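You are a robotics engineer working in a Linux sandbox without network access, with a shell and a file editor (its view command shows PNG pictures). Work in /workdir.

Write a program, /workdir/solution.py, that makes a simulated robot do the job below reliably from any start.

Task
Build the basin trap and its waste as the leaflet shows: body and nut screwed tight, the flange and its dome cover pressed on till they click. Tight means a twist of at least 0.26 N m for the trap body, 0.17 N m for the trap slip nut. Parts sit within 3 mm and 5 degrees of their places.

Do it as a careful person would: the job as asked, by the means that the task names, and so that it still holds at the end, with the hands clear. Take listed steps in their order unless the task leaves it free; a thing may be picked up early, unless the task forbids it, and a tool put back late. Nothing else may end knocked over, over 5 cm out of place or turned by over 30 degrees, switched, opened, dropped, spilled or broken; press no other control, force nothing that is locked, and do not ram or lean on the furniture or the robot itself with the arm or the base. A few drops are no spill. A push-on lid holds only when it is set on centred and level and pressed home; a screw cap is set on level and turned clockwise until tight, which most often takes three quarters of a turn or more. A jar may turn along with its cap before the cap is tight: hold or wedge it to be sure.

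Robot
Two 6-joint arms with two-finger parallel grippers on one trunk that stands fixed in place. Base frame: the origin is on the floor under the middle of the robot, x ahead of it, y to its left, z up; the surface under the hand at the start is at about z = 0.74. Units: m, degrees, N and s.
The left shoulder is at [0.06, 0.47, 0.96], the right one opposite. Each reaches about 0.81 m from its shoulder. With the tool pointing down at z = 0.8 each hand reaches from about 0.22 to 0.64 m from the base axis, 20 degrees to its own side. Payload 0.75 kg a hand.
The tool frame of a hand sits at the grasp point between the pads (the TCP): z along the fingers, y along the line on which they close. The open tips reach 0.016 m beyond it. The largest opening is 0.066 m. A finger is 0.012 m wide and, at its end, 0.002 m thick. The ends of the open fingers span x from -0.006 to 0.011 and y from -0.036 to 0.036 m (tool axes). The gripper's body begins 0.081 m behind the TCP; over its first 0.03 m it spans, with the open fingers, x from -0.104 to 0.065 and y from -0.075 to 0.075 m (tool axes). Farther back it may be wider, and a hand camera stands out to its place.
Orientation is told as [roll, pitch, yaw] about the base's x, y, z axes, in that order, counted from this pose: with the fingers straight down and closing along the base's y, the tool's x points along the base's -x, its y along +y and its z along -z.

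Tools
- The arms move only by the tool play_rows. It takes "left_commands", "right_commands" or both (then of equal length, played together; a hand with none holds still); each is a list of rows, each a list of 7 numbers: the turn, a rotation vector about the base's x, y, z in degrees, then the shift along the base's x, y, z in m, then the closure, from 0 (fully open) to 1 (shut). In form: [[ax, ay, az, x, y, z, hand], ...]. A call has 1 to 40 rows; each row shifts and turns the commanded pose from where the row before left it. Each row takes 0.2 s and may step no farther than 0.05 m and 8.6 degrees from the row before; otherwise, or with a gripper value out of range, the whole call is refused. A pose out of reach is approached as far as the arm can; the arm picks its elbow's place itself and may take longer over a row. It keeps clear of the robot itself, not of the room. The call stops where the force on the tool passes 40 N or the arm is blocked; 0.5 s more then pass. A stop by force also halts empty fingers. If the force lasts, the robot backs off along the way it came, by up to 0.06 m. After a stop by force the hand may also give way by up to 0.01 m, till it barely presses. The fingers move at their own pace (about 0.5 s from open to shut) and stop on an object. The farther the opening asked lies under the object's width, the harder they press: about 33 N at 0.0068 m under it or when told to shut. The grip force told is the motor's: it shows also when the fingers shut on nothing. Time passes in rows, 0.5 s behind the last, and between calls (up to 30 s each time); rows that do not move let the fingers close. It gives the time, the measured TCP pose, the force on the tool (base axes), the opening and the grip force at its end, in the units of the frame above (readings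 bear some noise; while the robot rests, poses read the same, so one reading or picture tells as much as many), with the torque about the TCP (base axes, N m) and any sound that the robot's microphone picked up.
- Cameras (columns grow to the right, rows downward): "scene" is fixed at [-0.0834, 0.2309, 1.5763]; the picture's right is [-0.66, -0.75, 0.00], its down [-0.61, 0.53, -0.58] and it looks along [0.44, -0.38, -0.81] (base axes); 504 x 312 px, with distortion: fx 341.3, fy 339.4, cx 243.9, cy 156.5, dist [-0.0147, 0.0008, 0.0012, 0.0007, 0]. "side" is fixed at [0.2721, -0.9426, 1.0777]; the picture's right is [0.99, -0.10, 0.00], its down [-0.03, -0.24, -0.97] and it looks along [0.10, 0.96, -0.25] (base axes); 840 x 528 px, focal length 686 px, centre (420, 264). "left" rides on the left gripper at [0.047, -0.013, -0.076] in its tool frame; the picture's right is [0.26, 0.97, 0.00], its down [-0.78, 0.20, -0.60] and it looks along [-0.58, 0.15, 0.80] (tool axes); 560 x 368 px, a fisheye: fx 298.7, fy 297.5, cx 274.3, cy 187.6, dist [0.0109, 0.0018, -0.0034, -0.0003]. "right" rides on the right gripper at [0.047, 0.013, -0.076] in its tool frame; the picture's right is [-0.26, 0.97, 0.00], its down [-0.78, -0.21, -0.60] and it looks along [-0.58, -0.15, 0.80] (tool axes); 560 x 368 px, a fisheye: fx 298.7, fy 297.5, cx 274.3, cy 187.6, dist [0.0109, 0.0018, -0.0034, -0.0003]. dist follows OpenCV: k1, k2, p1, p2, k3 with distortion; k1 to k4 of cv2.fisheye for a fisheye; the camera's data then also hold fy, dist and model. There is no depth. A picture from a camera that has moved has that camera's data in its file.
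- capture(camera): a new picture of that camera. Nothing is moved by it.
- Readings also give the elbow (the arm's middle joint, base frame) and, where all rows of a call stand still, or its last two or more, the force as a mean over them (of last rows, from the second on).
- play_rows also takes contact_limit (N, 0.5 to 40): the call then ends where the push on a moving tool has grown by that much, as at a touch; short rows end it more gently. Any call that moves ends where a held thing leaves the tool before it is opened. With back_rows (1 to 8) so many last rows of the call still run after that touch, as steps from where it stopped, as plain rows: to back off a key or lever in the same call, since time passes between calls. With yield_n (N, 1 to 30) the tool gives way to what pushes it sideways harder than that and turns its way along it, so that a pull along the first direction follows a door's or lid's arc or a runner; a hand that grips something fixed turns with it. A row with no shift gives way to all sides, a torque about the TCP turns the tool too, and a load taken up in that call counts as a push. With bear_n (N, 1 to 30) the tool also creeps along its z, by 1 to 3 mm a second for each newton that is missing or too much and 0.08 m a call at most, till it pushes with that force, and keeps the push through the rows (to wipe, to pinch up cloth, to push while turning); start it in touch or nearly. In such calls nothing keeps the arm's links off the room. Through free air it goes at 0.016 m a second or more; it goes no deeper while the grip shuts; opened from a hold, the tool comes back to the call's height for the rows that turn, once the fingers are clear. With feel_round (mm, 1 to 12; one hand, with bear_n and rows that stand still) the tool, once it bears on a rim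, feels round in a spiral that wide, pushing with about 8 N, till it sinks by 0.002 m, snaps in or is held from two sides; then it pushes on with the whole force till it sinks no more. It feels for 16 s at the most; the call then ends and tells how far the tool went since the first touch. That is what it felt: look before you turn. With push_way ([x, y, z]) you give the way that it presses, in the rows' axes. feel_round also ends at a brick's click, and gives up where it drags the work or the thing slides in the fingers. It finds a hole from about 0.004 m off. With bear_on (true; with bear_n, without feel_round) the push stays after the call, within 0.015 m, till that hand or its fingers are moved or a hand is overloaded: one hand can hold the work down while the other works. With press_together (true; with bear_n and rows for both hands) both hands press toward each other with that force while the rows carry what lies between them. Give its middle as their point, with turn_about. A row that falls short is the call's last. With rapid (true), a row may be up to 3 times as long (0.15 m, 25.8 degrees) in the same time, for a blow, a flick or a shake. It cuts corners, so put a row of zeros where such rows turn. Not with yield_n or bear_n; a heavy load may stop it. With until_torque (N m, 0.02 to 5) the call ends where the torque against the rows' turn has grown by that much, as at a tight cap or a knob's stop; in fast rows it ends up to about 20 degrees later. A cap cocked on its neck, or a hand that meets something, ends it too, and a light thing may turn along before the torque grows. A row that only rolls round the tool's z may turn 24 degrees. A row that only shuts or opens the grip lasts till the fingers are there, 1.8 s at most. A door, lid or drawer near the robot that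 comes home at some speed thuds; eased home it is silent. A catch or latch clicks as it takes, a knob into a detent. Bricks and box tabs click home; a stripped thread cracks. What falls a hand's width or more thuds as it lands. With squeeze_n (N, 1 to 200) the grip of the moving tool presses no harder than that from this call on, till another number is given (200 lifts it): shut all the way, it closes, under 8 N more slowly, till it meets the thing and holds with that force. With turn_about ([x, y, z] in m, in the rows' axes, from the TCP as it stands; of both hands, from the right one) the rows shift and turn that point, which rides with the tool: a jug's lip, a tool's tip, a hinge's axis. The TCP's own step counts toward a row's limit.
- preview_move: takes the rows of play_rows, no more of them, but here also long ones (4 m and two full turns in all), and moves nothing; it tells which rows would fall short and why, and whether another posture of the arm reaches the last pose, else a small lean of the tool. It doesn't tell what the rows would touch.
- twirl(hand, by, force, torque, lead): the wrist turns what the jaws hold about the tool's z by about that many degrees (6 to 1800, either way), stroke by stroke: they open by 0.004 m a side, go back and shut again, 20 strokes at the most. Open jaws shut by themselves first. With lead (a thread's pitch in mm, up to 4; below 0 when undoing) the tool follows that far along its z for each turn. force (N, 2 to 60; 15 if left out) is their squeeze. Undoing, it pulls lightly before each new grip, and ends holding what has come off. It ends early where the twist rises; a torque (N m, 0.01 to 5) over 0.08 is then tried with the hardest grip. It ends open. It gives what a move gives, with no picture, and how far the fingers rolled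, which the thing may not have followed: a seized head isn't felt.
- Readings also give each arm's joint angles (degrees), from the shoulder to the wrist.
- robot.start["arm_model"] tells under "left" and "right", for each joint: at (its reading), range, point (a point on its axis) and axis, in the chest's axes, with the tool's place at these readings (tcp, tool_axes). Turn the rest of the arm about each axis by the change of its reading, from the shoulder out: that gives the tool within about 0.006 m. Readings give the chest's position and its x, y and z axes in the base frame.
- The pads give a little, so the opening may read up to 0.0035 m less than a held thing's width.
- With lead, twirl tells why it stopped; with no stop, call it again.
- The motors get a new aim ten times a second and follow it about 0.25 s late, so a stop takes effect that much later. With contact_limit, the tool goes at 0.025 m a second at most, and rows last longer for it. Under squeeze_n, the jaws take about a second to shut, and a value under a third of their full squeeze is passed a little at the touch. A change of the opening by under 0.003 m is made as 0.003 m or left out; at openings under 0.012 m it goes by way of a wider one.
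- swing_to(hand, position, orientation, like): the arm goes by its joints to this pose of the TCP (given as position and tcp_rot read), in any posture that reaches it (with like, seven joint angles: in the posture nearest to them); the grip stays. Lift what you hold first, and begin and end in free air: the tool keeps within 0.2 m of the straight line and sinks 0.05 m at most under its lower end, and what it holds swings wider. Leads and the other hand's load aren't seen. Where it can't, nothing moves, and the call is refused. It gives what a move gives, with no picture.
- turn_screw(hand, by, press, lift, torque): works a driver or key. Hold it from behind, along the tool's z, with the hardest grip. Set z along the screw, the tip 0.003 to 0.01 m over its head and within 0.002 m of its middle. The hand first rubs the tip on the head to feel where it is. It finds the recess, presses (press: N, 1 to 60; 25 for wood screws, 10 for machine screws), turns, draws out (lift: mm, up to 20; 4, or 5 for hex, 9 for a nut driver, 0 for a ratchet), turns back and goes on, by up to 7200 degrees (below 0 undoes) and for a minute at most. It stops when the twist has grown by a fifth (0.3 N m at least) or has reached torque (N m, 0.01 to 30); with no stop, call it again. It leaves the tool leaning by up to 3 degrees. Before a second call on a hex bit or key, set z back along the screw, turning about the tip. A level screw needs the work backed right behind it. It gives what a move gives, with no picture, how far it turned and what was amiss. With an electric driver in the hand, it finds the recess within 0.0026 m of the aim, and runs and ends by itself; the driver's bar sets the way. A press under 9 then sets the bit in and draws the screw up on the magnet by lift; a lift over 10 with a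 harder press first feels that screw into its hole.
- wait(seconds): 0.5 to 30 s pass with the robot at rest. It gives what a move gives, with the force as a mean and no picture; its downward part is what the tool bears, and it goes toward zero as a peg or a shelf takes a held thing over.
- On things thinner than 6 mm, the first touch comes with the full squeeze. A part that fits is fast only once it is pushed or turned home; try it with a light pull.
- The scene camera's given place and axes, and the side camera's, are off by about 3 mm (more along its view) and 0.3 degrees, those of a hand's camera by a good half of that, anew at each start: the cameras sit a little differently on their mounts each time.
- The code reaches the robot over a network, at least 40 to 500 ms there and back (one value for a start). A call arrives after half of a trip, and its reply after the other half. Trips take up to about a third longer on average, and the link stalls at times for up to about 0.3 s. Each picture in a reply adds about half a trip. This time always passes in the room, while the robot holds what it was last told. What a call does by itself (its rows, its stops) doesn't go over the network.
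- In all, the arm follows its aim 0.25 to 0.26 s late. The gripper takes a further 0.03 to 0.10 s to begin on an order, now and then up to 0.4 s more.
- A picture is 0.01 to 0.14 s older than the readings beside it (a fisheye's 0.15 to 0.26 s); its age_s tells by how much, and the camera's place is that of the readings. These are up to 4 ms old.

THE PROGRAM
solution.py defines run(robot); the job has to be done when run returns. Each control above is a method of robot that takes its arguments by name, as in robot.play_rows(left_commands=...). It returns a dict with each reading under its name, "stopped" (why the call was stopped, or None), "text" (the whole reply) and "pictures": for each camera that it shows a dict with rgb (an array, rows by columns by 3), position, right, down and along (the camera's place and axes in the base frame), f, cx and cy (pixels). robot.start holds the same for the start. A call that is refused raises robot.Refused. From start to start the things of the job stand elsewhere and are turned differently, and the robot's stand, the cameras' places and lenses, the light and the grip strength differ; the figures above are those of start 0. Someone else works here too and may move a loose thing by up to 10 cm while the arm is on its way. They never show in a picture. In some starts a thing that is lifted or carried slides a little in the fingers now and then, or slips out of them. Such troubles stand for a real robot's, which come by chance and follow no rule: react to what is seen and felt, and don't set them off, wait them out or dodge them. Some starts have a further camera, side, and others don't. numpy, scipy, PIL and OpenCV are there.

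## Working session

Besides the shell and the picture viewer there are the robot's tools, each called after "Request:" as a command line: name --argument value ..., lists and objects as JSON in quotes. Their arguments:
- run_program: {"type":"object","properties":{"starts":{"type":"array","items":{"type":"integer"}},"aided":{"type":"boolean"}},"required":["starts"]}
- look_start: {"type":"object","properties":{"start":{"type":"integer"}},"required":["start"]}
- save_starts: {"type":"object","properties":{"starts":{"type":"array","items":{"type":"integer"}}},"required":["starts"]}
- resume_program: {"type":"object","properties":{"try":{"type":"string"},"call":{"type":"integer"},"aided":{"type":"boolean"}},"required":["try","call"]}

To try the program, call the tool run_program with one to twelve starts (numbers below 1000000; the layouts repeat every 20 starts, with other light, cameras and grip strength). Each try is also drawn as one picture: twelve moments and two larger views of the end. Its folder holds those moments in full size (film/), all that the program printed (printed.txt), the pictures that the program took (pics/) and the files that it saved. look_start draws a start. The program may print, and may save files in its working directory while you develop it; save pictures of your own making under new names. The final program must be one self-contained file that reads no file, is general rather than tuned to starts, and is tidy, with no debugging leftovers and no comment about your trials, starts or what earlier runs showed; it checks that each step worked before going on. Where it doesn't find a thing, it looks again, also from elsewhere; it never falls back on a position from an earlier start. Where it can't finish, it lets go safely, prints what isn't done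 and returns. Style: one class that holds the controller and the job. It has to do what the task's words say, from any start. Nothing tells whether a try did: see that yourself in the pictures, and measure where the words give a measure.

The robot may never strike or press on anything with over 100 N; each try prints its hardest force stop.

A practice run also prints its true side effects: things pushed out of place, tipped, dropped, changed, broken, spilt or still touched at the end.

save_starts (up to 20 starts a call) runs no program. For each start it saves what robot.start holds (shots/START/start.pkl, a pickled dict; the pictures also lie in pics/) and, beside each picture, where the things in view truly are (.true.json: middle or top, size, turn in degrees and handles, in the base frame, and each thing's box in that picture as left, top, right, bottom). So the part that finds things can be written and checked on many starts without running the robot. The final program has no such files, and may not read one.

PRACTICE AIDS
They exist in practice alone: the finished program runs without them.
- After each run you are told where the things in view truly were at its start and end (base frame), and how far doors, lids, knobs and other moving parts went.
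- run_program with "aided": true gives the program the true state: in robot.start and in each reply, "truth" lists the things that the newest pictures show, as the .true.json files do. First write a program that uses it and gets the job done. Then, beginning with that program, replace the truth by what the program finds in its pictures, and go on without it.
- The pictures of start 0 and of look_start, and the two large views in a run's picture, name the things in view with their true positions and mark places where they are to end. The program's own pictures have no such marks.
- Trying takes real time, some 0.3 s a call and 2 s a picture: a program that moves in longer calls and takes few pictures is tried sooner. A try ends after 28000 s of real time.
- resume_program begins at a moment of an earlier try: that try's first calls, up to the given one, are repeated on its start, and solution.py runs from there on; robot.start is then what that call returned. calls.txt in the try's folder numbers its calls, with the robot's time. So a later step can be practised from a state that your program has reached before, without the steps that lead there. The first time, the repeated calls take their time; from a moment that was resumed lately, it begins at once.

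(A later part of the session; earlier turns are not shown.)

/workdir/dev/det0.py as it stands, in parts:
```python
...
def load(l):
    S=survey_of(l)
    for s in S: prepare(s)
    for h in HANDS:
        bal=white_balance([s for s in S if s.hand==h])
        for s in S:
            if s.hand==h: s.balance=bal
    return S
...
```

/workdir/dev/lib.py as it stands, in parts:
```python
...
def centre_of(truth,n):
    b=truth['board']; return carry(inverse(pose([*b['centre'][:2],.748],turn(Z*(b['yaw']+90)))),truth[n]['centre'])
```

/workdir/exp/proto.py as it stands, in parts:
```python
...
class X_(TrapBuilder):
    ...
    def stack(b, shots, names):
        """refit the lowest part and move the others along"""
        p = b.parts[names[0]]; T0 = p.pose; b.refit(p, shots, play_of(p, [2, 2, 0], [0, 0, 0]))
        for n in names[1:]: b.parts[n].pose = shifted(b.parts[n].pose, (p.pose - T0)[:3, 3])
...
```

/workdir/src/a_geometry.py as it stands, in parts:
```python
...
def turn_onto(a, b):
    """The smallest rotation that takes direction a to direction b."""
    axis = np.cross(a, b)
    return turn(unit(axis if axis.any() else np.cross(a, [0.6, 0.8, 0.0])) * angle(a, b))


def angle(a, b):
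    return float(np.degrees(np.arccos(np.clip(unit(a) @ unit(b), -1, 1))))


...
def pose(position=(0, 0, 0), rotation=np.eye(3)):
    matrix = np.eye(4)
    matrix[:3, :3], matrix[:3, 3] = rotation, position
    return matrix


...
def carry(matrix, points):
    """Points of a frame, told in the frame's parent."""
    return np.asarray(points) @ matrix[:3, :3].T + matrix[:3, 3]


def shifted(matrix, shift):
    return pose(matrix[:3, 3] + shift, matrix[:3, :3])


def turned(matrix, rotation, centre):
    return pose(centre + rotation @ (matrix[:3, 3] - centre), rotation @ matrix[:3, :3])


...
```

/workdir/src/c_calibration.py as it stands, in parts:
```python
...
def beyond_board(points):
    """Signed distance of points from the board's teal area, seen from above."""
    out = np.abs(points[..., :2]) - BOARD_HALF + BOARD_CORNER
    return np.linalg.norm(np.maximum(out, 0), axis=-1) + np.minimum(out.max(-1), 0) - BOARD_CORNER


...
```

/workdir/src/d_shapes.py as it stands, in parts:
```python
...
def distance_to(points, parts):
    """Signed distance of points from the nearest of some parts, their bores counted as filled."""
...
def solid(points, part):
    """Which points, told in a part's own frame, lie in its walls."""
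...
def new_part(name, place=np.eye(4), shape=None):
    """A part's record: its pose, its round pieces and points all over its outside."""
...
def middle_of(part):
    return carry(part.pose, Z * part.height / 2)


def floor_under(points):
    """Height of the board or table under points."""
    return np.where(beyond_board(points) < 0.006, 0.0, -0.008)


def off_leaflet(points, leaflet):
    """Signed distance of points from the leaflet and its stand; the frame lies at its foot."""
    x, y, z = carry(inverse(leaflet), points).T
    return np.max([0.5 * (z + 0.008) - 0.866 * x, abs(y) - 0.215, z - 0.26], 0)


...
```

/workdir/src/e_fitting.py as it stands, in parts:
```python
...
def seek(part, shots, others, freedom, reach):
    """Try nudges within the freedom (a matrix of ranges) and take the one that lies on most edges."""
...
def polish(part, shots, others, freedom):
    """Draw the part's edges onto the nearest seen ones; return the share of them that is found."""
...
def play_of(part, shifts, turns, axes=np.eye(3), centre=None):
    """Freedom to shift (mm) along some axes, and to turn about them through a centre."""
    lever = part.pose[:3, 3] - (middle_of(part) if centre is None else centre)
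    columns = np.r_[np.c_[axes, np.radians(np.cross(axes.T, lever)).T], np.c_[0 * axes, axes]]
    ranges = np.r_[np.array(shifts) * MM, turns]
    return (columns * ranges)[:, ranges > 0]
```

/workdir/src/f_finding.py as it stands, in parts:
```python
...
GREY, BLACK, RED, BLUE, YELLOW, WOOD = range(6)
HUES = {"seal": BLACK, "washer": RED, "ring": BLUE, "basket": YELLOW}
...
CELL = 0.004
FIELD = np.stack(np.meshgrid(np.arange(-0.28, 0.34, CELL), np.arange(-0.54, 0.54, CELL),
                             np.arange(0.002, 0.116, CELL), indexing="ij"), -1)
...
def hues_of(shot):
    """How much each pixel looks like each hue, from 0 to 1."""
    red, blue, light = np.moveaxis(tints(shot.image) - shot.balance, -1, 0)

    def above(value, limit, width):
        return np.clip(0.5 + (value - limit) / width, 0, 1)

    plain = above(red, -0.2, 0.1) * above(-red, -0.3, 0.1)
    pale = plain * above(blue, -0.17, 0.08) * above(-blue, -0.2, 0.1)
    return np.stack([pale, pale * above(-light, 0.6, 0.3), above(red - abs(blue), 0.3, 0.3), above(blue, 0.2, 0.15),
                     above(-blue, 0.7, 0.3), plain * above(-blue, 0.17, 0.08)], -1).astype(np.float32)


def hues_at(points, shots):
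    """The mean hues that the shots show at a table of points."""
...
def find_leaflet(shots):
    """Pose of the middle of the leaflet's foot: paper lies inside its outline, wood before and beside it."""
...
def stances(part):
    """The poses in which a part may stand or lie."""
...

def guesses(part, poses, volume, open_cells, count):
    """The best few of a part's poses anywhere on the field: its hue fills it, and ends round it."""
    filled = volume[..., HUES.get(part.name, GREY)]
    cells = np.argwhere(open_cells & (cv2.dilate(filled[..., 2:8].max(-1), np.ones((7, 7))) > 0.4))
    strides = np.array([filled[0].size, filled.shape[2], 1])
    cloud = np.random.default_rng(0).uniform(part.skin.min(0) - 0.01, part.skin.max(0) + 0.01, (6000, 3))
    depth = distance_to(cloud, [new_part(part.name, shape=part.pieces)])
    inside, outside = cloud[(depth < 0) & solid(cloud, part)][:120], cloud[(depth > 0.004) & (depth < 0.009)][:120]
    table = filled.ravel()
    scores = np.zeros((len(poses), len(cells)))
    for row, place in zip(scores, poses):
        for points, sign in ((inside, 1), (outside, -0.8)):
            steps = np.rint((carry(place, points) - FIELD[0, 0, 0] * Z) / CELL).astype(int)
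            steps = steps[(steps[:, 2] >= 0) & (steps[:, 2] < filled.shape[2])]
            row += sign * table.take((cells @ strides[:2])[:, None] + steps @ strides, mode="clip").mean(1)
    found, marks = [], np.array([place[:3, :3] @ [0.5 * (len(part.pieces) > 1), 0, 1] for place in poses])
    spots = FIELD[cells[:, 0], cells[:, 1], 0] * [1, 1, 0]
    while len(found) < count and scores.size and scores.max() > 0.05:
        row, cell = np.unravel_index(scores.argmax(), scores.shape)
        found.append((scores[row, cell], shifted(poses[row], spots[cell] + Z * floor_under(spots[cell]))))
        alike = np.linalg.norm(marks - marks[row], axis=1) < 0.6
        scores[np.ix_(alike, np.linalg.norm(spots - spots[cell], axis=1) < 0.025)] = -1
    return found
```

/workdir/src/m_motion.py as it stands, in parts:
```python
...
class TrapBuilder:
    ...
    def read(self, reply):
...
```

View /workdir/v/a.png

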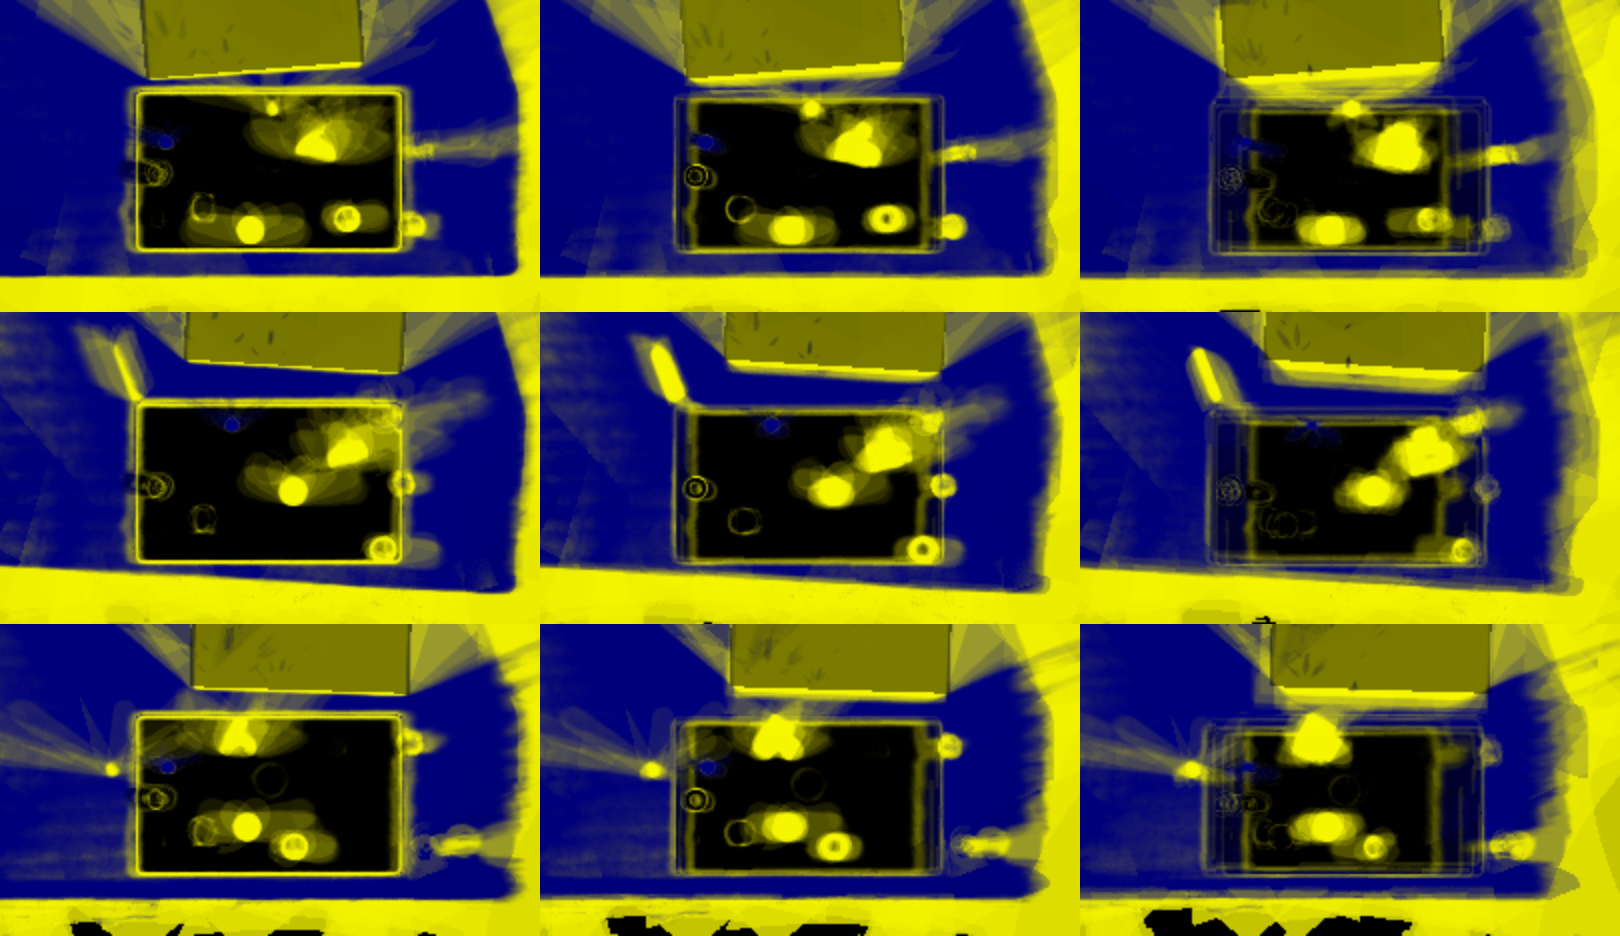

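```bash
cd /workdir && python - <<'EOF'
p='src/f_finding.py'; s=open(p).read()
s=s.replace("""    return np.stack([pale, pale * above(-light, 0.6, 0.3), above(red - abs(blue), 0.3, 0.3), above(blue, 0.2, 0.15),
                     above(-blue, 0.7, 0.3), plain * above(-blue, 0.17, 0.08)], -1).astype(np.float32)""",
"""    black = above(-light, 0.55, 0.4) * above(-abs(red), -0.3, 0.1)
    return np.stack([pale, black, above(red - abs(blue), 0.3, 0.3), above(blue, 0.2, 0.15),
                     above(-blue, 0.7, 0.3), plain * above(-blue, 0.17, 0.08)], -1).astype(np.float32)""")
a=s.index('def guesses(')
s=s[:a]+'''def hull_of(shots, leaflet):
    """The hues that all shots agree on in each cell over the table, and where a thing may lie."""
    points = FIELD + Z * floor_under(FIELD)[..., None]
    hull = hues_at(points.reshape(len(points), -1, 3), shots).reshape(*points.shape[:3], -1)**2
    ground = points[:, :, 0]
    top = (hull[:, :, 0, WOOD] > 0.4) | (beyond_board(ground) < 0.02)
    labels = cv2.connectedComponents(cv2.erode(top.astype(np.uint8), np.ones((3, 3))))[1]
    table = labels == np.median(labels[beyond_board(ground) < 0])
    table = cv2.fillConvexPoly(np.zeros(table.shape, np.uint8), cv2.convexHull(cv2.findNonZero(table.astype(np.uint8))), 1)
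    return hull, (table > 0) & (off_leaflet(ground.reshape(-1, 3), leaflet).reshape(table.shape) > 0.01)


def guesses(part, poses, hull, vacant):
    """The likeliest places for a part in some poses: its hue fills it there, and ends round it."""
    filled = hull[..., HUES.get(part.name, GREY)]
    cells = np.argwhere(vacant & (cv2.dilate(filled[..., 1:8].max(-1), np.ones((7, 7))) > 0.25))
    strides, values = np.array([filled[0].size, filled.shape[2], 1]), filled.ravel()
    cloud = np.random.default_rng(0).uniform(part.skin.min(0) - 0.01, part.skin.max(0) + 0.01, (6000, 3))
    depth = distance_to(cloud, [new_part(part.name, shape=part.pieces)])
    inside, outside = cloud[solid(cloud, part)][:120], cloud[(depth > 0.004) & (depth < 0.009)][:120]
    scores = np.zeros((len(poses), len(cells)))
    for row, place in zip(scores, poses):
        for points, weight in ((inside, 1), (outside, -0.6)):
            steps = np.rint((carry(place, points) - FIELD[0, 0, 0] * Z) / CELL).astype(int)
            steps = steps[(steps[:, 2] >= 0) & (steps[:, 2] < filled.shape[2])]
            row += weight * values.take((cells @ strides[:2])[:, None] + steps @ strides, mode="clip").mean(1)
    found, marks = [], np.array([place[:3, :3] @ [0.5 * (len(part.pieces) > 1), 0, 1] for place in poses])
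    spots = FIELD[cells[:, 0], cells[:, 1], 0] * [1, 1, 0]
    while len(found) < 14 and scores.size and scores.max() > 0.08:
        row, cell = np.unravel_index(scores.argmax(), scores.shape)
        found.append(shifted(poses[row], spots[cell] + Z * floor_under(spots[cell])))
        near = np.linalg.norm(spots - spots[cell], axis=1) < 0.035
        scores[np.ix_(np.linalg.norm(marks - marks[row], axis=1) < 0.6, near)] = -1
        scores[abs(marks[:, 2] - marks[row, 2]) < 0.5] -= 0.05 * near
    return found


def sliding(part, shift, twist):
    """Freedom to slide about on the table and to turn there."""
    round_and_upright = len(part.pieces) == 1 and abs(part.pose[2, 2]) > 0.999
    return play_of(part, [shift, shift, 0], [0, 0, 0 if round_and_upright else twist])


def tumbling(part, shift, tip):
    """Freedom to shift and to tip any way."""
    return play_of(part, [shift] * 3, [tip, tip, tip * (len(part.pieces) > 1)], part.pose[:3, :3])


def levelled(part):
    """The part's pose with its axis upright."""
    return turned(part.pose, turn_onto(part.pose[:3, 2], Z), middle_of(part))


def pin_down(part, poses, shots, others):
    """Fit the part from each of some poses and keep the best; return how well that lies on edges."""
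    trials = []
    for place in poses:
        part.pose = place
        near = sorted(shots, key=lambda shot: np.linalg.norm(shot.camera[:3, 3] - place[:3, 3]))[:6]
        trials.append((seek(part, near, others, sliding(part, 9, 14), 14), part.pose, near))
    results = [(0.0, part.pose)]
    for _, part.pose, near in sorted(trials, key=lambda trial: -trial[0])[:5]:
        for shift, tip in ((4, 18), (2, 6)):
            seek(part, near, others, tumbling(part, shift, tip), 12)
        polish(part, near, others, tumbling(part, 3, 6))
        results.append((seek(part, near, others, sliding(part, 0.01, 0.01), 8), part.pose))
    score, part.pose = max(results, key=lambda result: result[0])
    pin_down.results = results
    return score
'''
open(p,'w').write(s)
EOF
cat > dev/det1.py <<'EOF'
__name__='x'; exec(open('/workdir/dev/det0.py').read())
FIX=[new_part(name, pose([x, y, 0])) for name, x, y in (("nest", 0.025, 0), ("stub", 0.095, -0.135), ("peg", 0.09, 0.15))]
for l in map(int,sys.argv[1:]):
    S=load(l); tr=S[-1].truth; t=time.time(); Lf=find_leaflet(S); hull,vac=hull_of(S,Lf); done=[]; out=[]
    for n in ['washer','ring','basket','body','bowl','nut','pipe','dome','flange','seal']:
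        p=new_part(n); G=guesses(p,stances(p),hull,vac); c=centre_of(tr,n); mid=lambda T:carry(T,[.013*(n=='body'),0,p.height/2])
        sc=pin_down(p,G,S,done); e=np.linalg.norm(mid(p.pose)-c)*1e3; tl=angle(p.pose[:3,2],Z)
        wrong=[s for s,T in pin_down.results if np.linalg.norm(mid(T)-mid(p.pose))>.008 or angle(T[:3,2],p.pose[:3,2])>30 and n!='pipe']
        bad=e>3 or abs(tl-tr[n]['tilt'])>5
        out.append('%s%s %.2f/%.2f %.1f %d/%d'%('**'*bool(bad),n[:3],sc,max(wrong+[0]),e,tl,tr[n]['tilt']))
        done.append(p); vac&=distance_to(FIELD[:,:,3].reshape(-1,3),[p]).reshape(vac.shape)>.008
    print(l,' | '.join(out),'t%d'%(time.time()-t),flush=True)
EOF
(python dev/det1.py 0 1 2 3 4 5 6 7 8 9 > /tmp/a.txt 2>&1 &  python dev/det1.py 10 11 12 13 14 15 16 17 18 19 > /tmp/b.txt 2>&1; wait); cat /tmp/a.txt /tmp/b.txt
```

```text
0 was 0.16/0.03 1.1 1/0 | rin 0.20/0.03 1.4 1/0 | bas 0.20/0.12 1.4 0/0 | bod 0.27/0.19 0.5 0/0 | bow 0.26/0.18 1.5 0/0 | nut 0.30/0.20 1.0 0/0 | pip 0.31/0.08 1.2 0/0 | dom 0.20/0.19 1.6 2/0 | fla 0.24/0.09 1.8 1/0 | sea 0.17/0.08 1.3 2/0 t13
1 was 0.19/0.03 1.6 1/0 | rin 0.23/0.05 1.6 1/0 | bas 0.21/0.11 1.4 2/0 | bod 0.28/0.13 0.7 94/94 | bow 0.24/0.16 0.5 0/0 | nut 0.28/0.09 0.9 0/0 | pip 0.29/0.12 1.7 0/0 | **dom 0.18/0.14 6.2 167/10 | **fla 0.14/0.11 258.3 74/78 | **sea 0.13/0.00 0.4 5/0 t13
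2 was 0.18/0.03 1.3 1/0 | rin 0.23/0.02 1.4 0/0 | bas 0.20/0.13 0.9 4/0 | bod 0.17/0.10 0.9 94/94 | bow 0.24/0.18 2.2 1/0 | nut 0.25/0.13 1.0 0/0 | pip 0.27/0.14 1.8 0/0 | **dom 0.21/0.18 2.6 166/0 | **fla 0.07/0.06 241.0 76/0 | sea 0.16/0.07 0.3 4/0 t14
3 was 0.18/0.02 1.5 0/0 | rin 0.24/0.06 1.6 0/0 | bas 0.22/0.13 1.0 2/0 | bod 0.25/0.10 0.4 94/94 | bow 0.24/0.18 0.9 0/0 | nut 0.27/0.12 0.8 0/0 | pip 0.28/0.12 1.2 0/0 | dom 0.20/0.19 0.9 13/14 | fla 0.25/0.15 0.7 1/0 | sea 0.13/0.00 1.7 3/0 t13
4 was 0.17/0.05 2.0 1/0 | rin 0.22/0.06 2.2 0/0 | bas 0.13/0.11 1.7 4/0 | bod 0.23/0.20 1.4 2/0 | bow 0.23/0.19 1.6 2/0 | nut 0.26/0.11 0.9 0/0 | pip 0.28/0.10 1.6 0/0 | dom 0.17/0.14 2.7 1/0 | **fla 0.08/0.07 157.2 163/78 | sea 0.16/0.00 2.5 2/0 t13
5 was 0.20/0.04 1.6 1/0 | rin 0.25/0.04 1.9 0/0 | bas 0.21/0.15 1.7 1/0 | bod 0.25/0.21 0.6 0/0 | bow 0.28/0.23 0.8 0/0 | nut 0.30/0.09 0.7 0/0 | pip 0.31/0.08 1.6 0/0 | **dom 0.26/0.26 5.4 178/0 | **fla 0.08/0.07 158.3 55/78 | sea 0.14/0.07 1.4 0/0 t14
6 was 0.18/0.05 2.0 1/0 | rin 0.24/0.03 1.8 1/0 | bas 0.17/0.13 1.0 2/0 | bod 0.24/0.13 0.4 94/94 | bow 0.26/0.19 1.3 0/0 | nut 0.31/0.13 1.2 0/0 | pip 0.28/0.16 1.5 0/0 | dom 0.20/0.19 1.3 2/0 | fla 0.27/0.07 0.7 1/0 | sea 0.15/0.03 1.5 3/0 t13
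7 was 0.18/0.04 1.4 1/0 | rin 0.22/0.04 1.6 0/0 | bas 0.20/0.14 0.7 0/0 | bod 0.23/0.20 0.6 1/0 | bow 0.22/0.19 0.7 0/0 | nut 0.31/0.13 0.3 0/0 | pip 0.30/0.09 1.5 0/0 | dom 0.23/0.19 1.2 1/0 | **fla 0.13/0.08 570.8 70/0 | sea 0.15/0.04 1.3 1/0 t12
8 was 0.16/0.03 1.0 1/0 | rin 0.22/0.05 1.5 0/0 | **bas 0.09/0.09 6.4 5/22 | bod 0.20/0.08 1.1 91/91 | bow 0.23/0.16 0.4 1/0 | nut 0.30/0.13 1.2 0/0 | pip 0.22/0.10 1.4 0/0 | **dom 0.21/0.21 5.6 176/0 | fla 0.20/0.12 1.0 1/0 | **sea 0.09/0.04 19.2 7/0 t13
9 was 0.14/0.03 1.6 3/0 | rin 0.19/0.04 2.2 0/0 | bas 0.15/0.11 0.2 1/0 | bod 0.25/0.11 0.5 94/94 | bow 0.25/0.17 0.8 0/0 | nut 0.28/0.12 0.8 0/0 | pip 0.20/0.10 0.9 90/90 | **dom 0.24/0.21 163.2 170/17 | fla 0.25/0.10 2.0 2/0 | sea 0.12/0.00 2.4 1/0 t12
10 was 0.17/0.03 1.0 1/0 | rin 0.23/0.06 1.6 0/0 | bas 0.17/0.14 1.3 4/0 | bod 0.27/0.09 0.9 94/94 | bow 0.27/0.18 1.7 0/0 | nut 0.30/0.12 0.8 0/0 | pip 0.24/0.11 1.4 0/0 | dom 0.19/0.18 1.2 2/0 | fla 0.26/0.07 0.9 0/0 | sea 0.15/0.04 1.0 2/0 t13
11 was 0.19/0.05 1.3 1/0 | rin 0.24/0.06 1.7 1/0 | bas 0.26/0.14 2.0 2/0 | bod 0.23/0.08 1.0 94/94 | bow 0.23/0.19 0.4 0/0 | nut 0.29/0.10 0.5 0/0 | pip 0.30/0.08 1.8 0/0 | **dom 0.17/0.16 4.5 178/0 | fla 0.22/0.11 1.3 0/0 | sea 0.14/0.09 1.7 4/0 t14
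12 was 0.16/0.03 0.9 2/0 | rin 0.21/0.04 1.5 1/0 | bas 0.18/0.13 0.7 2/0 | bod 0.23/0.11 1.3 94/94 | bow 0.22/0.17 2.0 0/0 | nut 0.27/0.13 1.1 0/0 | pip 0.25/0.12 1.5 0/0 | **dom 0.22/0.22 215.7 175/11 | **fla 0.14/0.13 470.1 83/0 | sea 0.15/0.08 1.7 1/0 t13
13 was 0.17/0.03 1.8 2/0 | rin 0.22/0.06 2.0 0/0 | bas 0.21/0.13 1.9 2/0 | bod 0.23/0.19 0.5 0/0 | bow 0.27/0.18 1.4 0/0 | nut 0.24/0.12 1.3 1/0 | pip 0.28/0.23 2.0 0/0 | dom 0.23/0.19 1.2 0/0 | fla 0.23/0.11 0.9 1/0 | sea 0.13/0.03 2.5 4/0 t13
14 was 0.15/0.04 1.4 2/0 | rin 0.21/0.05 2.0 0/0 | bas 0.17/0.11 0.5 2/0 | bod 0.24/0.19 0.7 1/0 | bow 0.27/0.16 1.0 0/0 | nut 0.29/0.20 1.1 0/0 | pip 0.28/0.19 1.5 0/0 | dom 0.25/0.24 0.7 12/13 | fla 0.25/0.10 1.4 1/0 | sea 0.16/0.00 2.9 0/0 t12
15 was 0.16/0.04 0.9 2/0 | rin 0.23/0.05 1.6 1/0 | bas 0.26/0.13 1.8 1/0 | bod 0.24/0.13 1.1 93/94 | bow 0.22/0.14 0.9 0/0 | nut 0.29/0.12 0.7 0/0 | pip 0.31/0.10 1.5 0/0 | dom 0.20/0.19 1.3 1/0 | **fla 0.11/0.09 390.7 80/13 | sea 0.14/0.04 1.1 2/0 t13
16 was 0.15/0.02 2.1 1/0 | rin 0.21/0.05 1.9 0/0 | **bas 0.16/0.11 1.7 5/0 | bod 0.27/0.21 1.1 0/0 | bow 0.23/0.17 0.9 3/0 | nut 0.28/0.13 1.8 0/0 | pip 0.23/0.15 1.5 0/0 | **dom 0.21/0.21 5.0 179/0 | fla 0.24/0.09 1.3 2/0 | **sea 0.15/0.03 4.3 1/0 t13
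17 was 0.19/0.05 1.5 1/0 | rin 0.24/0.06 1.7 0/0 | bas 0.21/0.11 2.1 0/0 | bod 0.23/0.11 1.3 93/94 | bow 0.22/0.13 0.3 1/0 | nut 0.26/0.13 1.0 0/0 | pip 0.33/0.09 1.5 0/0 | dom 0.20/0.19 1.2 2/0 | fla 0.23/0.08 0.9 0/0 | sea 0.15/0.01 0.7 2/0 t13
18 was 0.21/0.04 1.7 1/0 | rin 0.25/0.07 1.6 0/0 | bas 0.25/0.14 1.4 1/0 | bod 0.26/0.14 0.4 93/94 | bow 0.29/0.17 0.6 0/0 | nut 0.30/0.18 0.8 0/0 | pip 0.34/0.07 1.3 0/0 | dom 0.16/0.16 2.4 2/0 | fla 0.23/0.09 1.3 2/0 | sea 0.17/0.07 2.0 4/0 t12
19 was 0.19/0.02 2.2 1/0 | rin 0.24/0.06 2.0 0/0 | bas 0.22/0.11 1.4 1/0 | bod 0.20/0.09 1.4 93/94 | bow 0.23/0.18 0.7 0/0 | nut 0.26/0.10 0.9 0/0 | pip 0.29/0.09 1.8 0/0 | **dom 0.14/0.12 4.1 170/0 | **fla 0.19/0.18 3.9 1/0 | **sea 0.16/0.07 2.0 7/0 t13
```

```bash
cd /workdir && ls -la . src dev exp && wc -l src/*.py dev/*.py exp/*.py build.py && cat build.py && cat src/a_geometry.py src/b_pictures.py
```

```text
.:
total 100
drwxr-xr-x 10 agent agent  4096 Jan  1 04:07 .
drwxr-xr-x 22 root  root   4096 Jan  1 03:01 ..
-rw-r--r--  1 agent agent   621 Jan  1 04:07 build.py
drwxr-xr-x  2 agent agent  4096 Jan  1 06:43 dev
drwxr-xr-x  2 agent agent  4096 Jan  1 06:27 exp
drwxr-xr-x  2 agent agent  4096 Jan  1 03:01 pics
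drwxr-xr-x 54 agent agent  4096 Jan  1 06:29 runs
drwxr-xr-x 22 agent agent  4096 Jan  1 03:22 shots
-rw-r--r--  1 agent agent 54691 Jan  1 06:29 solution.py
drwxr-xr-x  2 agent agent  4096 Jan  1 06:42 src
drwxr-xr-x  3 agent agent  4096 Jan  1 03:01 start0
drwxr-xr-x  2 agent agent  4096 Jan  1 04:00 v

dev:
total 136
drwxr-xr-x  2 agent agent 4096 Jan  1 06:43 .
drwxr-xr-x 10 agent agent 4096 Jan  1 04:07 ..
-rw-r--r--  1 agent agent 1765 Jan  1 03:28 base0.py
-rw-r--r--  1 agent agent 1338 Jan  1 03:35 cam0.py
-rw-r--r--  1 agent agent 2089 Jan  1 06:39 col.py
-rw-r--r--  1 agent agent 1369 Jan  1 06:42 det0.py
-rw-r--r--  1 agent agent 1080 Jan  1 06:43 det1.py
-rw-r--r--  1 agent agent  672 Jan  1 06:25 div.py
-rw-r--r--  1 agent agent 2699 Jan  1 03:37 fit0.py
-rw-r--r--  1 agent agent 3450 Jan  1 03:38 fit1.py
-rw-r--r--  1 agent agent 3053 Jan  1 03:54 harness.py
-rw-r--r--  1 agent agent  547 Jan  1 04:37 k2.py
-rw-r--r--  1 agent agent 1148 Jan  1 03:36 kin0.py
-rw-r--r--  1 agent agent 1517 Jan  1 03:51 layouts.py
-rw-r--r--  1 agent agent 2223 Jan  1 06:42 lib.py
-rw-r--r--  1 agent agent 4486 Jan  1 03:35 loc0.py
-rw-r--r--  1 agent agent  220 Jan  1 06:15 ls.py
-rw-r--r--  1 agent agent 1863 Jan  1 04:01 meas.py
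-rw-r--r--  1 agent agent 1011 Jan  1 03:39 plot.py
-rw-r--r--  1 agent agent 3285 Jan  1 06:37 prof.py
-rw-r--r--  1 agent agent  872 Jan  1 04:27 rows.py
-rw-r--r--  1 agent agent  861 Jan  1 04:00 s1.py
-rw-r--r--  1 agent agent  961 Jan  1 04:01 s2.py
-rw-r--r--  1 agent agent  882 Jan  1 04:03 s3.py
-rw-r--r--  1 agent agent  845 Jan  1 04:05 s4.py
-rw-r--r--  1 agent agent  671 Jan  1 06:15 shape.py
-rw-r--r--  1 agent agent 1197 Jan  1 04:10 show.py
-rw-r--r--  1 agent agent 1246 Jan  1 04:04 slack.py
-rw-r--r--  1 agent agent  747 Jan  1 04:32 stiff.py
-rw-r--r--  1 agent agent 1833 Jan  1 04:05 surv.py
-rw-r--r--  1 agent agent 2505 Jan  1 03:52 t_cal.py
-rw-r--r--  1 agent agent  208 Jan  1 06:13 v1.py
-rw-r--r--  1 agent agent  747 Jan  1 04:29 zoom.py

exp:
total 56
drwxr-xr-x  2 agent agent  4096 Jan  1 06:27 .
drwxr-xr-x 10 agent agent  4096 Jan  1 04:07 ..
-rw-r--r--  1 agent agent  2091 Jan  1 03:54 e1.py
-rw-r--r--  1 agent agent  1374 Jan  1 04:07 e2.py
-rw-r--r--  1 agent agent   807 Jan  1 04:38 e3.py
-rw-r--r--  1 agent agent  1246 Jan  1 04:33 e4.py
-rw-r--r--  1 agent agent   955 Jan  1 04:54 e5.py
-rw-r--r--  1 agent agent  1124 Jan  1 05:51 e6.py
-rw-r--r--  1 agent agent   175 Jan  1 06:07 e7.py
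-rw-r--r--  1 agent agent   830 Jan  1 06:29 e8.py
-rw-r--r--  1 agent agent   730 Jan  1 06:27 e9.py
-rw-r--r--  1 agent agent 10811 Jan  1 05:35 proto.py

src:
total 72
drwxr-xr-x  2 agent agent 4096 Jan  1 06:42 .
drwxr-xr-x 10 agent agent 4096 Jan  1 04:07 ..
-rw-r--r--  1 agent agent 6167 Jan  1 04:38 a_geometry.py
-rw-r--r--  1 agent agent 3225 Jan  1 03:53 b_pictures.py
-rw-r--r--  1 agent agent 3629 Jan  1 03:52 c_calibration.py
-rw-r--r--  1 agent agent 9843 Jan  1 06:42 d_shapes.py
-rw-r--r--  1 agent agent 4505 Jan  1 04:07 e_fitting.py
-rw-r--r--  1 agent agent 8106 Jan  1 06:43 f_finding.py
-rw-r--r--  1 agent agent 8485 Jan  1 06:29 m_motion.py
-rw-r--r--  1 agent agent 5165 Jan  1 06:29 n_planning.py
   169 src/a_geometry.py
    73 src/b_pictures.py
    75 src/c_calibration.py
   200 src/d_shapes.py
    82 src/e_fitting.py
   157 src/f_finding.py
   163 src/m_motion.py
    93 src/n_planning.py
    30 dev/base0.py
    27 dev/cam0.py
    23 dev/col.py
    22 dev/det0.py
    12 dev/det1.py
     8 dev/div.py
    40 dev/fit0.py
    63 dev/fit1.py
    60 dev/harness.py
    11 dev/k2.py
    25 dev/kin0.py
    22 dev/layouts.py
    32 dev/lib.py
    71 dev/loc0.py
     5 dev/ls.py
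    28 dev/meas.py
    12 dev/plot.py
    41 dev/prof.py
    10 dev/rows.py
    16 dev/s1.py
    15 dev/s2.py
    13 dev/s3.py
    12 dev/s4.py
     9 dev/shape.py
    15 dev/show.py
    21 dev/slack.py
    14 dev/stiff.py
    27 dev/surv.py
    36 dev/t_cal.py
     3 dev/v1.py
     7 dev/zoom.py
    38 exp/e1.py
    15 exp/e2.py
     8 exp/e3.py
    15 exp/e4.py
    11 exp/e5.py
     9 exp/e6.py
     4 exp/e7.py
    12 exp/e8.py
    10 exp/e9.py
   132 exp/proto.py
     7 build.py
  2003 total
"""python build.py [exp.py [checkpoint.pkl]] -> solution.py"""
import sys,glob,base64,zlib
src=''.join(open(f).read() for f in sorted(glob.glob('/workdir/src/*.py')) if len(sys.argv)==1 or 'z_run' not in f)
if len(sys.argv)>1:
    ck=repr(base64.b85encode(zlib.compress(open(sys.argv[2],'rb').read()))) if len(sys.argv)>2 else 'None'
    src+=open('/workdir/dev/harness.py').read()+'\nCHECKPOINT = '+ck+'\n'+open('/workdir/exp/proto.py').read()*('X_' in open(sys.argv[1]).read())+open(sys.argv[1]).read()
compile(src,'solution.py','exec'); open('/workdir/solution.py','w').write(src); print(len(src.split('\n')),'lines')
"""Builds the basin trap and its waste in the order of the leaflet.

Lengths are in metres and angles in degrees unless a comment says otherwise.
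Poses are 4 x 4 matrices, told from the middle of the work board's top. Each arm is calibrated against the outline of the work
board, and each part is located by fitting its shape to the hand cameras' pictures.
"""
from itertools import product
from types import SimpleNamespace

import cv2
import numpy as np
from scipy.linalg import block_diag
from scipy.spatial import cKDTree
from scipy.spatial.transform import Rotation

MM = 0.001
X, Y, Z = np.eye(3)
HANDS = ("left", "right")


# ------------------------------------------------------------------ poses

def unit(v):
    return v / (np.linalg.norm(v, axis=-1, keepdims=True) + 1e-12)


def turn(vector):
    """Rotation matrix of a rotation vector."""
    return cv2.Rodrigues(np.radians(np.array(vector, float)))[0]


def turn_of(matrix):
    """Rotation vector of a rotation matrix."""
    return np.degrees(Rotation.from_matrix(matrix[:3, :3]).as_rotvec())


def turn_onto(a, b):
    """The smallest rotation that takes direction a to direction b."""
    axis = np.cross(a, b)
    return turn(unit(axis if axis.any() else np.cross(a, [0.6, 0.8, 0.0])) * angle(a, b))


def angle(a, b):
    return float(np.degrees(np.arccos(np.clip(unit(a) @ unit(b), -1, 1))))


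def bearing(v):
    return float(np.degrees(np.arctan2(v[1], v[0])))


def wrap(degrees):
    return (degrees + 180) % 360 - 180


def pose(position=(0, 0, 0), rotation=np.eye(3)):
    matrix = np.eye(4)
    matrix[:3, :3], matrix[:3, 3] = rotation, position
    return matrix


def inverse(matrix):
    return pose(-matrix[:3, 3] @ matrix[:3, :3], matrix[:3, :3].T)


def carry(matrix, points):
    """Points of a frame, told in the frame's parent."""
    return np.asarray(points) @ matrix[:3, :3].T + matrix[:3, 3]


def shifted(matrix, shift):
    return pose(matrix[:3, 3] + shift, matrix[:3, :3])


def turned(matrix, rotation, centre):
    return pose(centre + rotation @ (matrix[:3, 3] - centre), rotation @ matrix[:3, :3])


def nudged(matrix, step):
    """The pose moved by six numbers: a shift, then a turn about its origin."""
    return pose(matrix[:3, 3] + step[:3], turn(step[3:]) @ matrix[:3, :3])


def step_between(a, b):
    return np.r_[b[:3, 3] - a[:3, 3], turn_of(b[:3, :3] @ a[:3, :3].T)]


def slopes(function, x, steps):
    """Value and numeric Jacobian of a function."""
    value = function(x)
    return value, np.stack([(function(x + d) - value) / d.sum() for d in np.diag(steps)], -1)


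# ------------------------------------------------------------------ arm kinematics

SHOULDER = {"left": np.array([0.06, 0.47, 0.96]), "right": np.array([0.06, -0.47, 0.96])}
MIRROR = {"left": -1, "right": 1}
UPPER_ARM, FOREARM, HAND_LENGTH = np.array([0.06, 0.0, 0.3]), 0.3, 0.1997
JOINT_LOW = np.array([-175, -104, 20, -172, -102, -172])
JOINT_HIGH = np.array([175, 68, 175, 172, 123, 172])
STIFFNESS = np.array([170, 255, 400, 58, 123, 15])  # N m per radian
FINGERS_DOWN = np.diag([-1.0, 1.0, -1.0])
WRIST_TO_TOOL = np.array([[0.0, 0, 1], [0, 1, 0], [-1, 0, 0]])


def forearm_axes(hand, q):
    return turn(Z * MIRROR[hand] * q[0]) @ turn(Y * (q[1] + q[2] - 90))


def elbow_at(hand, q):
    return SHOULDER[hand] + turn(Z * MIRROR[hand] * q[0]) @ turn(Y * q[1]) @ UPPER_ARM


def forward(hand, q):
    """Tool pose at the joint angles q."""
    side, forearm = MIRROR[hand], forearm_axes(hand, q)
    wrist = forearm @ turn(X * side * q[3]) @ turn(Y * q[4]) @ turn(X * side * q[5])
    position = elbow_at(hand, q) + forearm[:, 0] * FOREARM + wrist[:, 0] * HAND_LENGTH
    return pose(position, wrist @ WRIST_TO_TOOL)


def backward(hand, tool, near):
    """Joint angles for a tool pose, with the wrist nearest to that of near; None if too far."""
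    side, upper = MIRROR[hand], np.linalg.norm(UPPER_ARM)
    wrist = tool[:3, 3] - tool[:3, 2] * HAND_LENGTH - SHOULDER[hand]
    span = np.linalg.norm(wrist)
    if not 0.1 < span < upper + FOREARM:
        return None
    raised = np.arccos((upper**2 + span**2 - FOREARM**2) / (2 * upper * span))
    bent = np.arccos((span**2 - upper**2 - FOREARM**2) / (2 * upper * FOREARM))
    crank = np.arctan2(UPPER_ARM[0], UPPER_ARM[2])
    arm = np.degrees([side * np.arctan2(wrist[1], wrist[0]),
                      np.arccos(wrist[2] / span) - raised - crank, bent + crank])
    m = forearm_axes(hand, arm).T @ tool[:3, :3] @ WRIST_TO_TOOL.T
    options = [np.r_[arm, np.degrees([side * np.arctan2(s * m[1, 0], -s * m[2, 0]),
                                      s * np.arccos(np.clip(m[0, 0], -1, 1)),
                                      side * np.arctan2(s * m[0, 1], s * m[0, 2])])]
               for s in (1, -1)]
    return min(options, key=lambda q: np.abs(q - near)[3:5].sum())


def tool_axes(heading, lean=0.0, roll=0.0):
    """Fingers down, leaning out toward a heading, rolled anticlockwise as seen from above."""
    return turn(Z * heading) @ turn(-Y * lean) @ turn(Z * roll) @ FINGERS_DOWN


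def jacobian(hand, q):
    """How the tool shifts and turns for one degree of each joint."""
    tool = forward(hand, q)
    return slopes(lambda at: step_between(tool, forward(hand, at)), q, [0.01] * 6)[1]


def sharpened(hand, q, tool):
    """Joint readings, made to agree with the finer reading of the tool's pose."""
    weights = np.array([2000] * 3 + [2.5] * 3)
    slope = jacobian(hand, q) * weights[:, None]
    return q + np.linalg.solve(slope.T @ slope + np.eye(6), slope.T @ (step_between(forward(hand, q), tool) * weights))


def strain_for(hand, q, force):
    """How far the motors must aim past q for the tool to push with a force."""
    return np.degrees(np.degrees(jacobian(hand, q)[:3]).T @ force / STIFFNESS)


def leverage(hand, q):
    """How hard the arm's weight bears on each joint, against a usual working posture."""
    tool = forward(hand, q)
    places = [elbow_at(hand, q), tool[:3, 3] - tool[:3, 2] * HAND_LENGTH, tool[:3, 3]]
    out = (places - SHOULDER[hand]) @ turn(Z * MIRROR[hand] * q[0])[:, 0]
    return np.array([1, out.sum() / 1.1, (out - out[0]).sum() / 0.6, 1, 1, 1])


# ------------------------------------------------------------------ pictures

def bulge(lens, theta):
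    """The fisheye's stretch at an angle (in radians) from its axis."""
    return np.polyval([*lens.dist[::-1], 1], theta**2)


def project(shot, points):
    """Pixels at which a shot shows the points."""
    seen = (points - shot.camera[:3, 3]) @ shot.camera[:3, :3]
    off = np.hypot(seen[..., 0], seen[..., 1]) + 1e-12
    theta = np.arctan2(off, seen[..., 2])
    stretch = theta * bulge(shot.lens, np.minimum(theta, 1.4)) / off
    return seen[..., :2] * stretch[..., None] * shot.lens.focus + shot.lens.centre


def rays(lens, pixels):
    """Directions of pixels in the camera's axes."""
    flat = (pixels - lens.centre) / lens.focus
    theta = off = np.linalg.norm(flat, axis=-1, keepdims=True) + 1e-12
    for _ in range(4):
        theta = off / bulge(lens, theta)
    return np.concatenate([flat * np.sin(theta) / off, np.cos(theta)], -1)


def on_level(camera, directions, height=0.0):
    """Where rays of a camera meet a level plane."""
    ways = directions @ camera[:3, :3].T
    return camera[:3, 3] + ways * (height - camera[2, 3]) / np.minimum(ways[..., 2:], -1e-3)


def sample(image, pixels):
    """Values of an image at a table of pixels; zero outside it."""
    return cv2.remap(image, pixels.astype(np.float32), None, cv2.INTER_LINEAR)


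def peak(rows):
    """Place and height of the highest value of each row."""
    at = np.clip(rows.argmax(1), 1, rows.shape[1] - 2)
    before, top, after = (rows[np.arange(len(rows)), at + k] for k in (-1, 0, 1))
    return at + np.clip(0.5 * (before - after) / (before - 2 * top + after - 1e-9), -1, 1), top


def is_teal(image):
    red, green, blue = np.moveaxis(image, -1, 0)
    return (green - red > 0.15 * green + 2) & (green > 35) & (abs(blue - green) < 0.28 * green)


def is_wood(image):
    red, green, blue = np.moveaxis(image, -1, 0)
    return (red > green - 8) & (red - blue > 0.12 * red + 2) & (red > 60)


def board_outline(shot):
    """Rays to the line where the board's teal meets its white rim, and to one pixel outside it."""
    teal = cv2.morphologyEx(is_teal(shot.image).astype(np.uint8), cv2.MORPH_OPEN, np.ones((3, 3)))
    contours = cv2.findContours(teal, cv2.RETR_EXTERNAL, cv2.CHAIN_APPROX_NONE)[0]
    contours = [c[:, 0].astype(float) for c in contours if cv2.contourArea(c) > 400]
    if not contours:
        return np.zeros((2, 0, 3))
    pixels = np.vstack(contours)[::5]
    along = unit(np.vstack([np.roll(c, -6, 0) - np.roll(c, 6, 0) for c in contours]))[::5]
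    outward = along[:, ::-1] * [-1, 1]
    reach = np.linalg.norm(on_level(shot.camera, rays(shot.lens, pixels)) - shot.camera[:3, 3], axis=1)
    past_rim = np.outer(shot.lens.focus[0] / reach, [0.012, 0.018, 0.024])
    beyond = sample(shot.image, pixels[:, None] + past_rim[..., None] * outward[:, None])
    red = sample(shot.image, pixels[:, None] + np.arange(-4, 4.1, 0.5)[:, None] * outward[:, None])[..., 0]
    at, rise = peak(red[:, 2:] - red[:, :-2])
    pixels += (at / 2 - 3.5)[:, None] * outward
    good = (rise > 12) & is_wood(beyond).any(1) & (red.min(1) > 0)
    return rays(shot.lens, np.stack([pixels, pixels + outward])[:, good])
```

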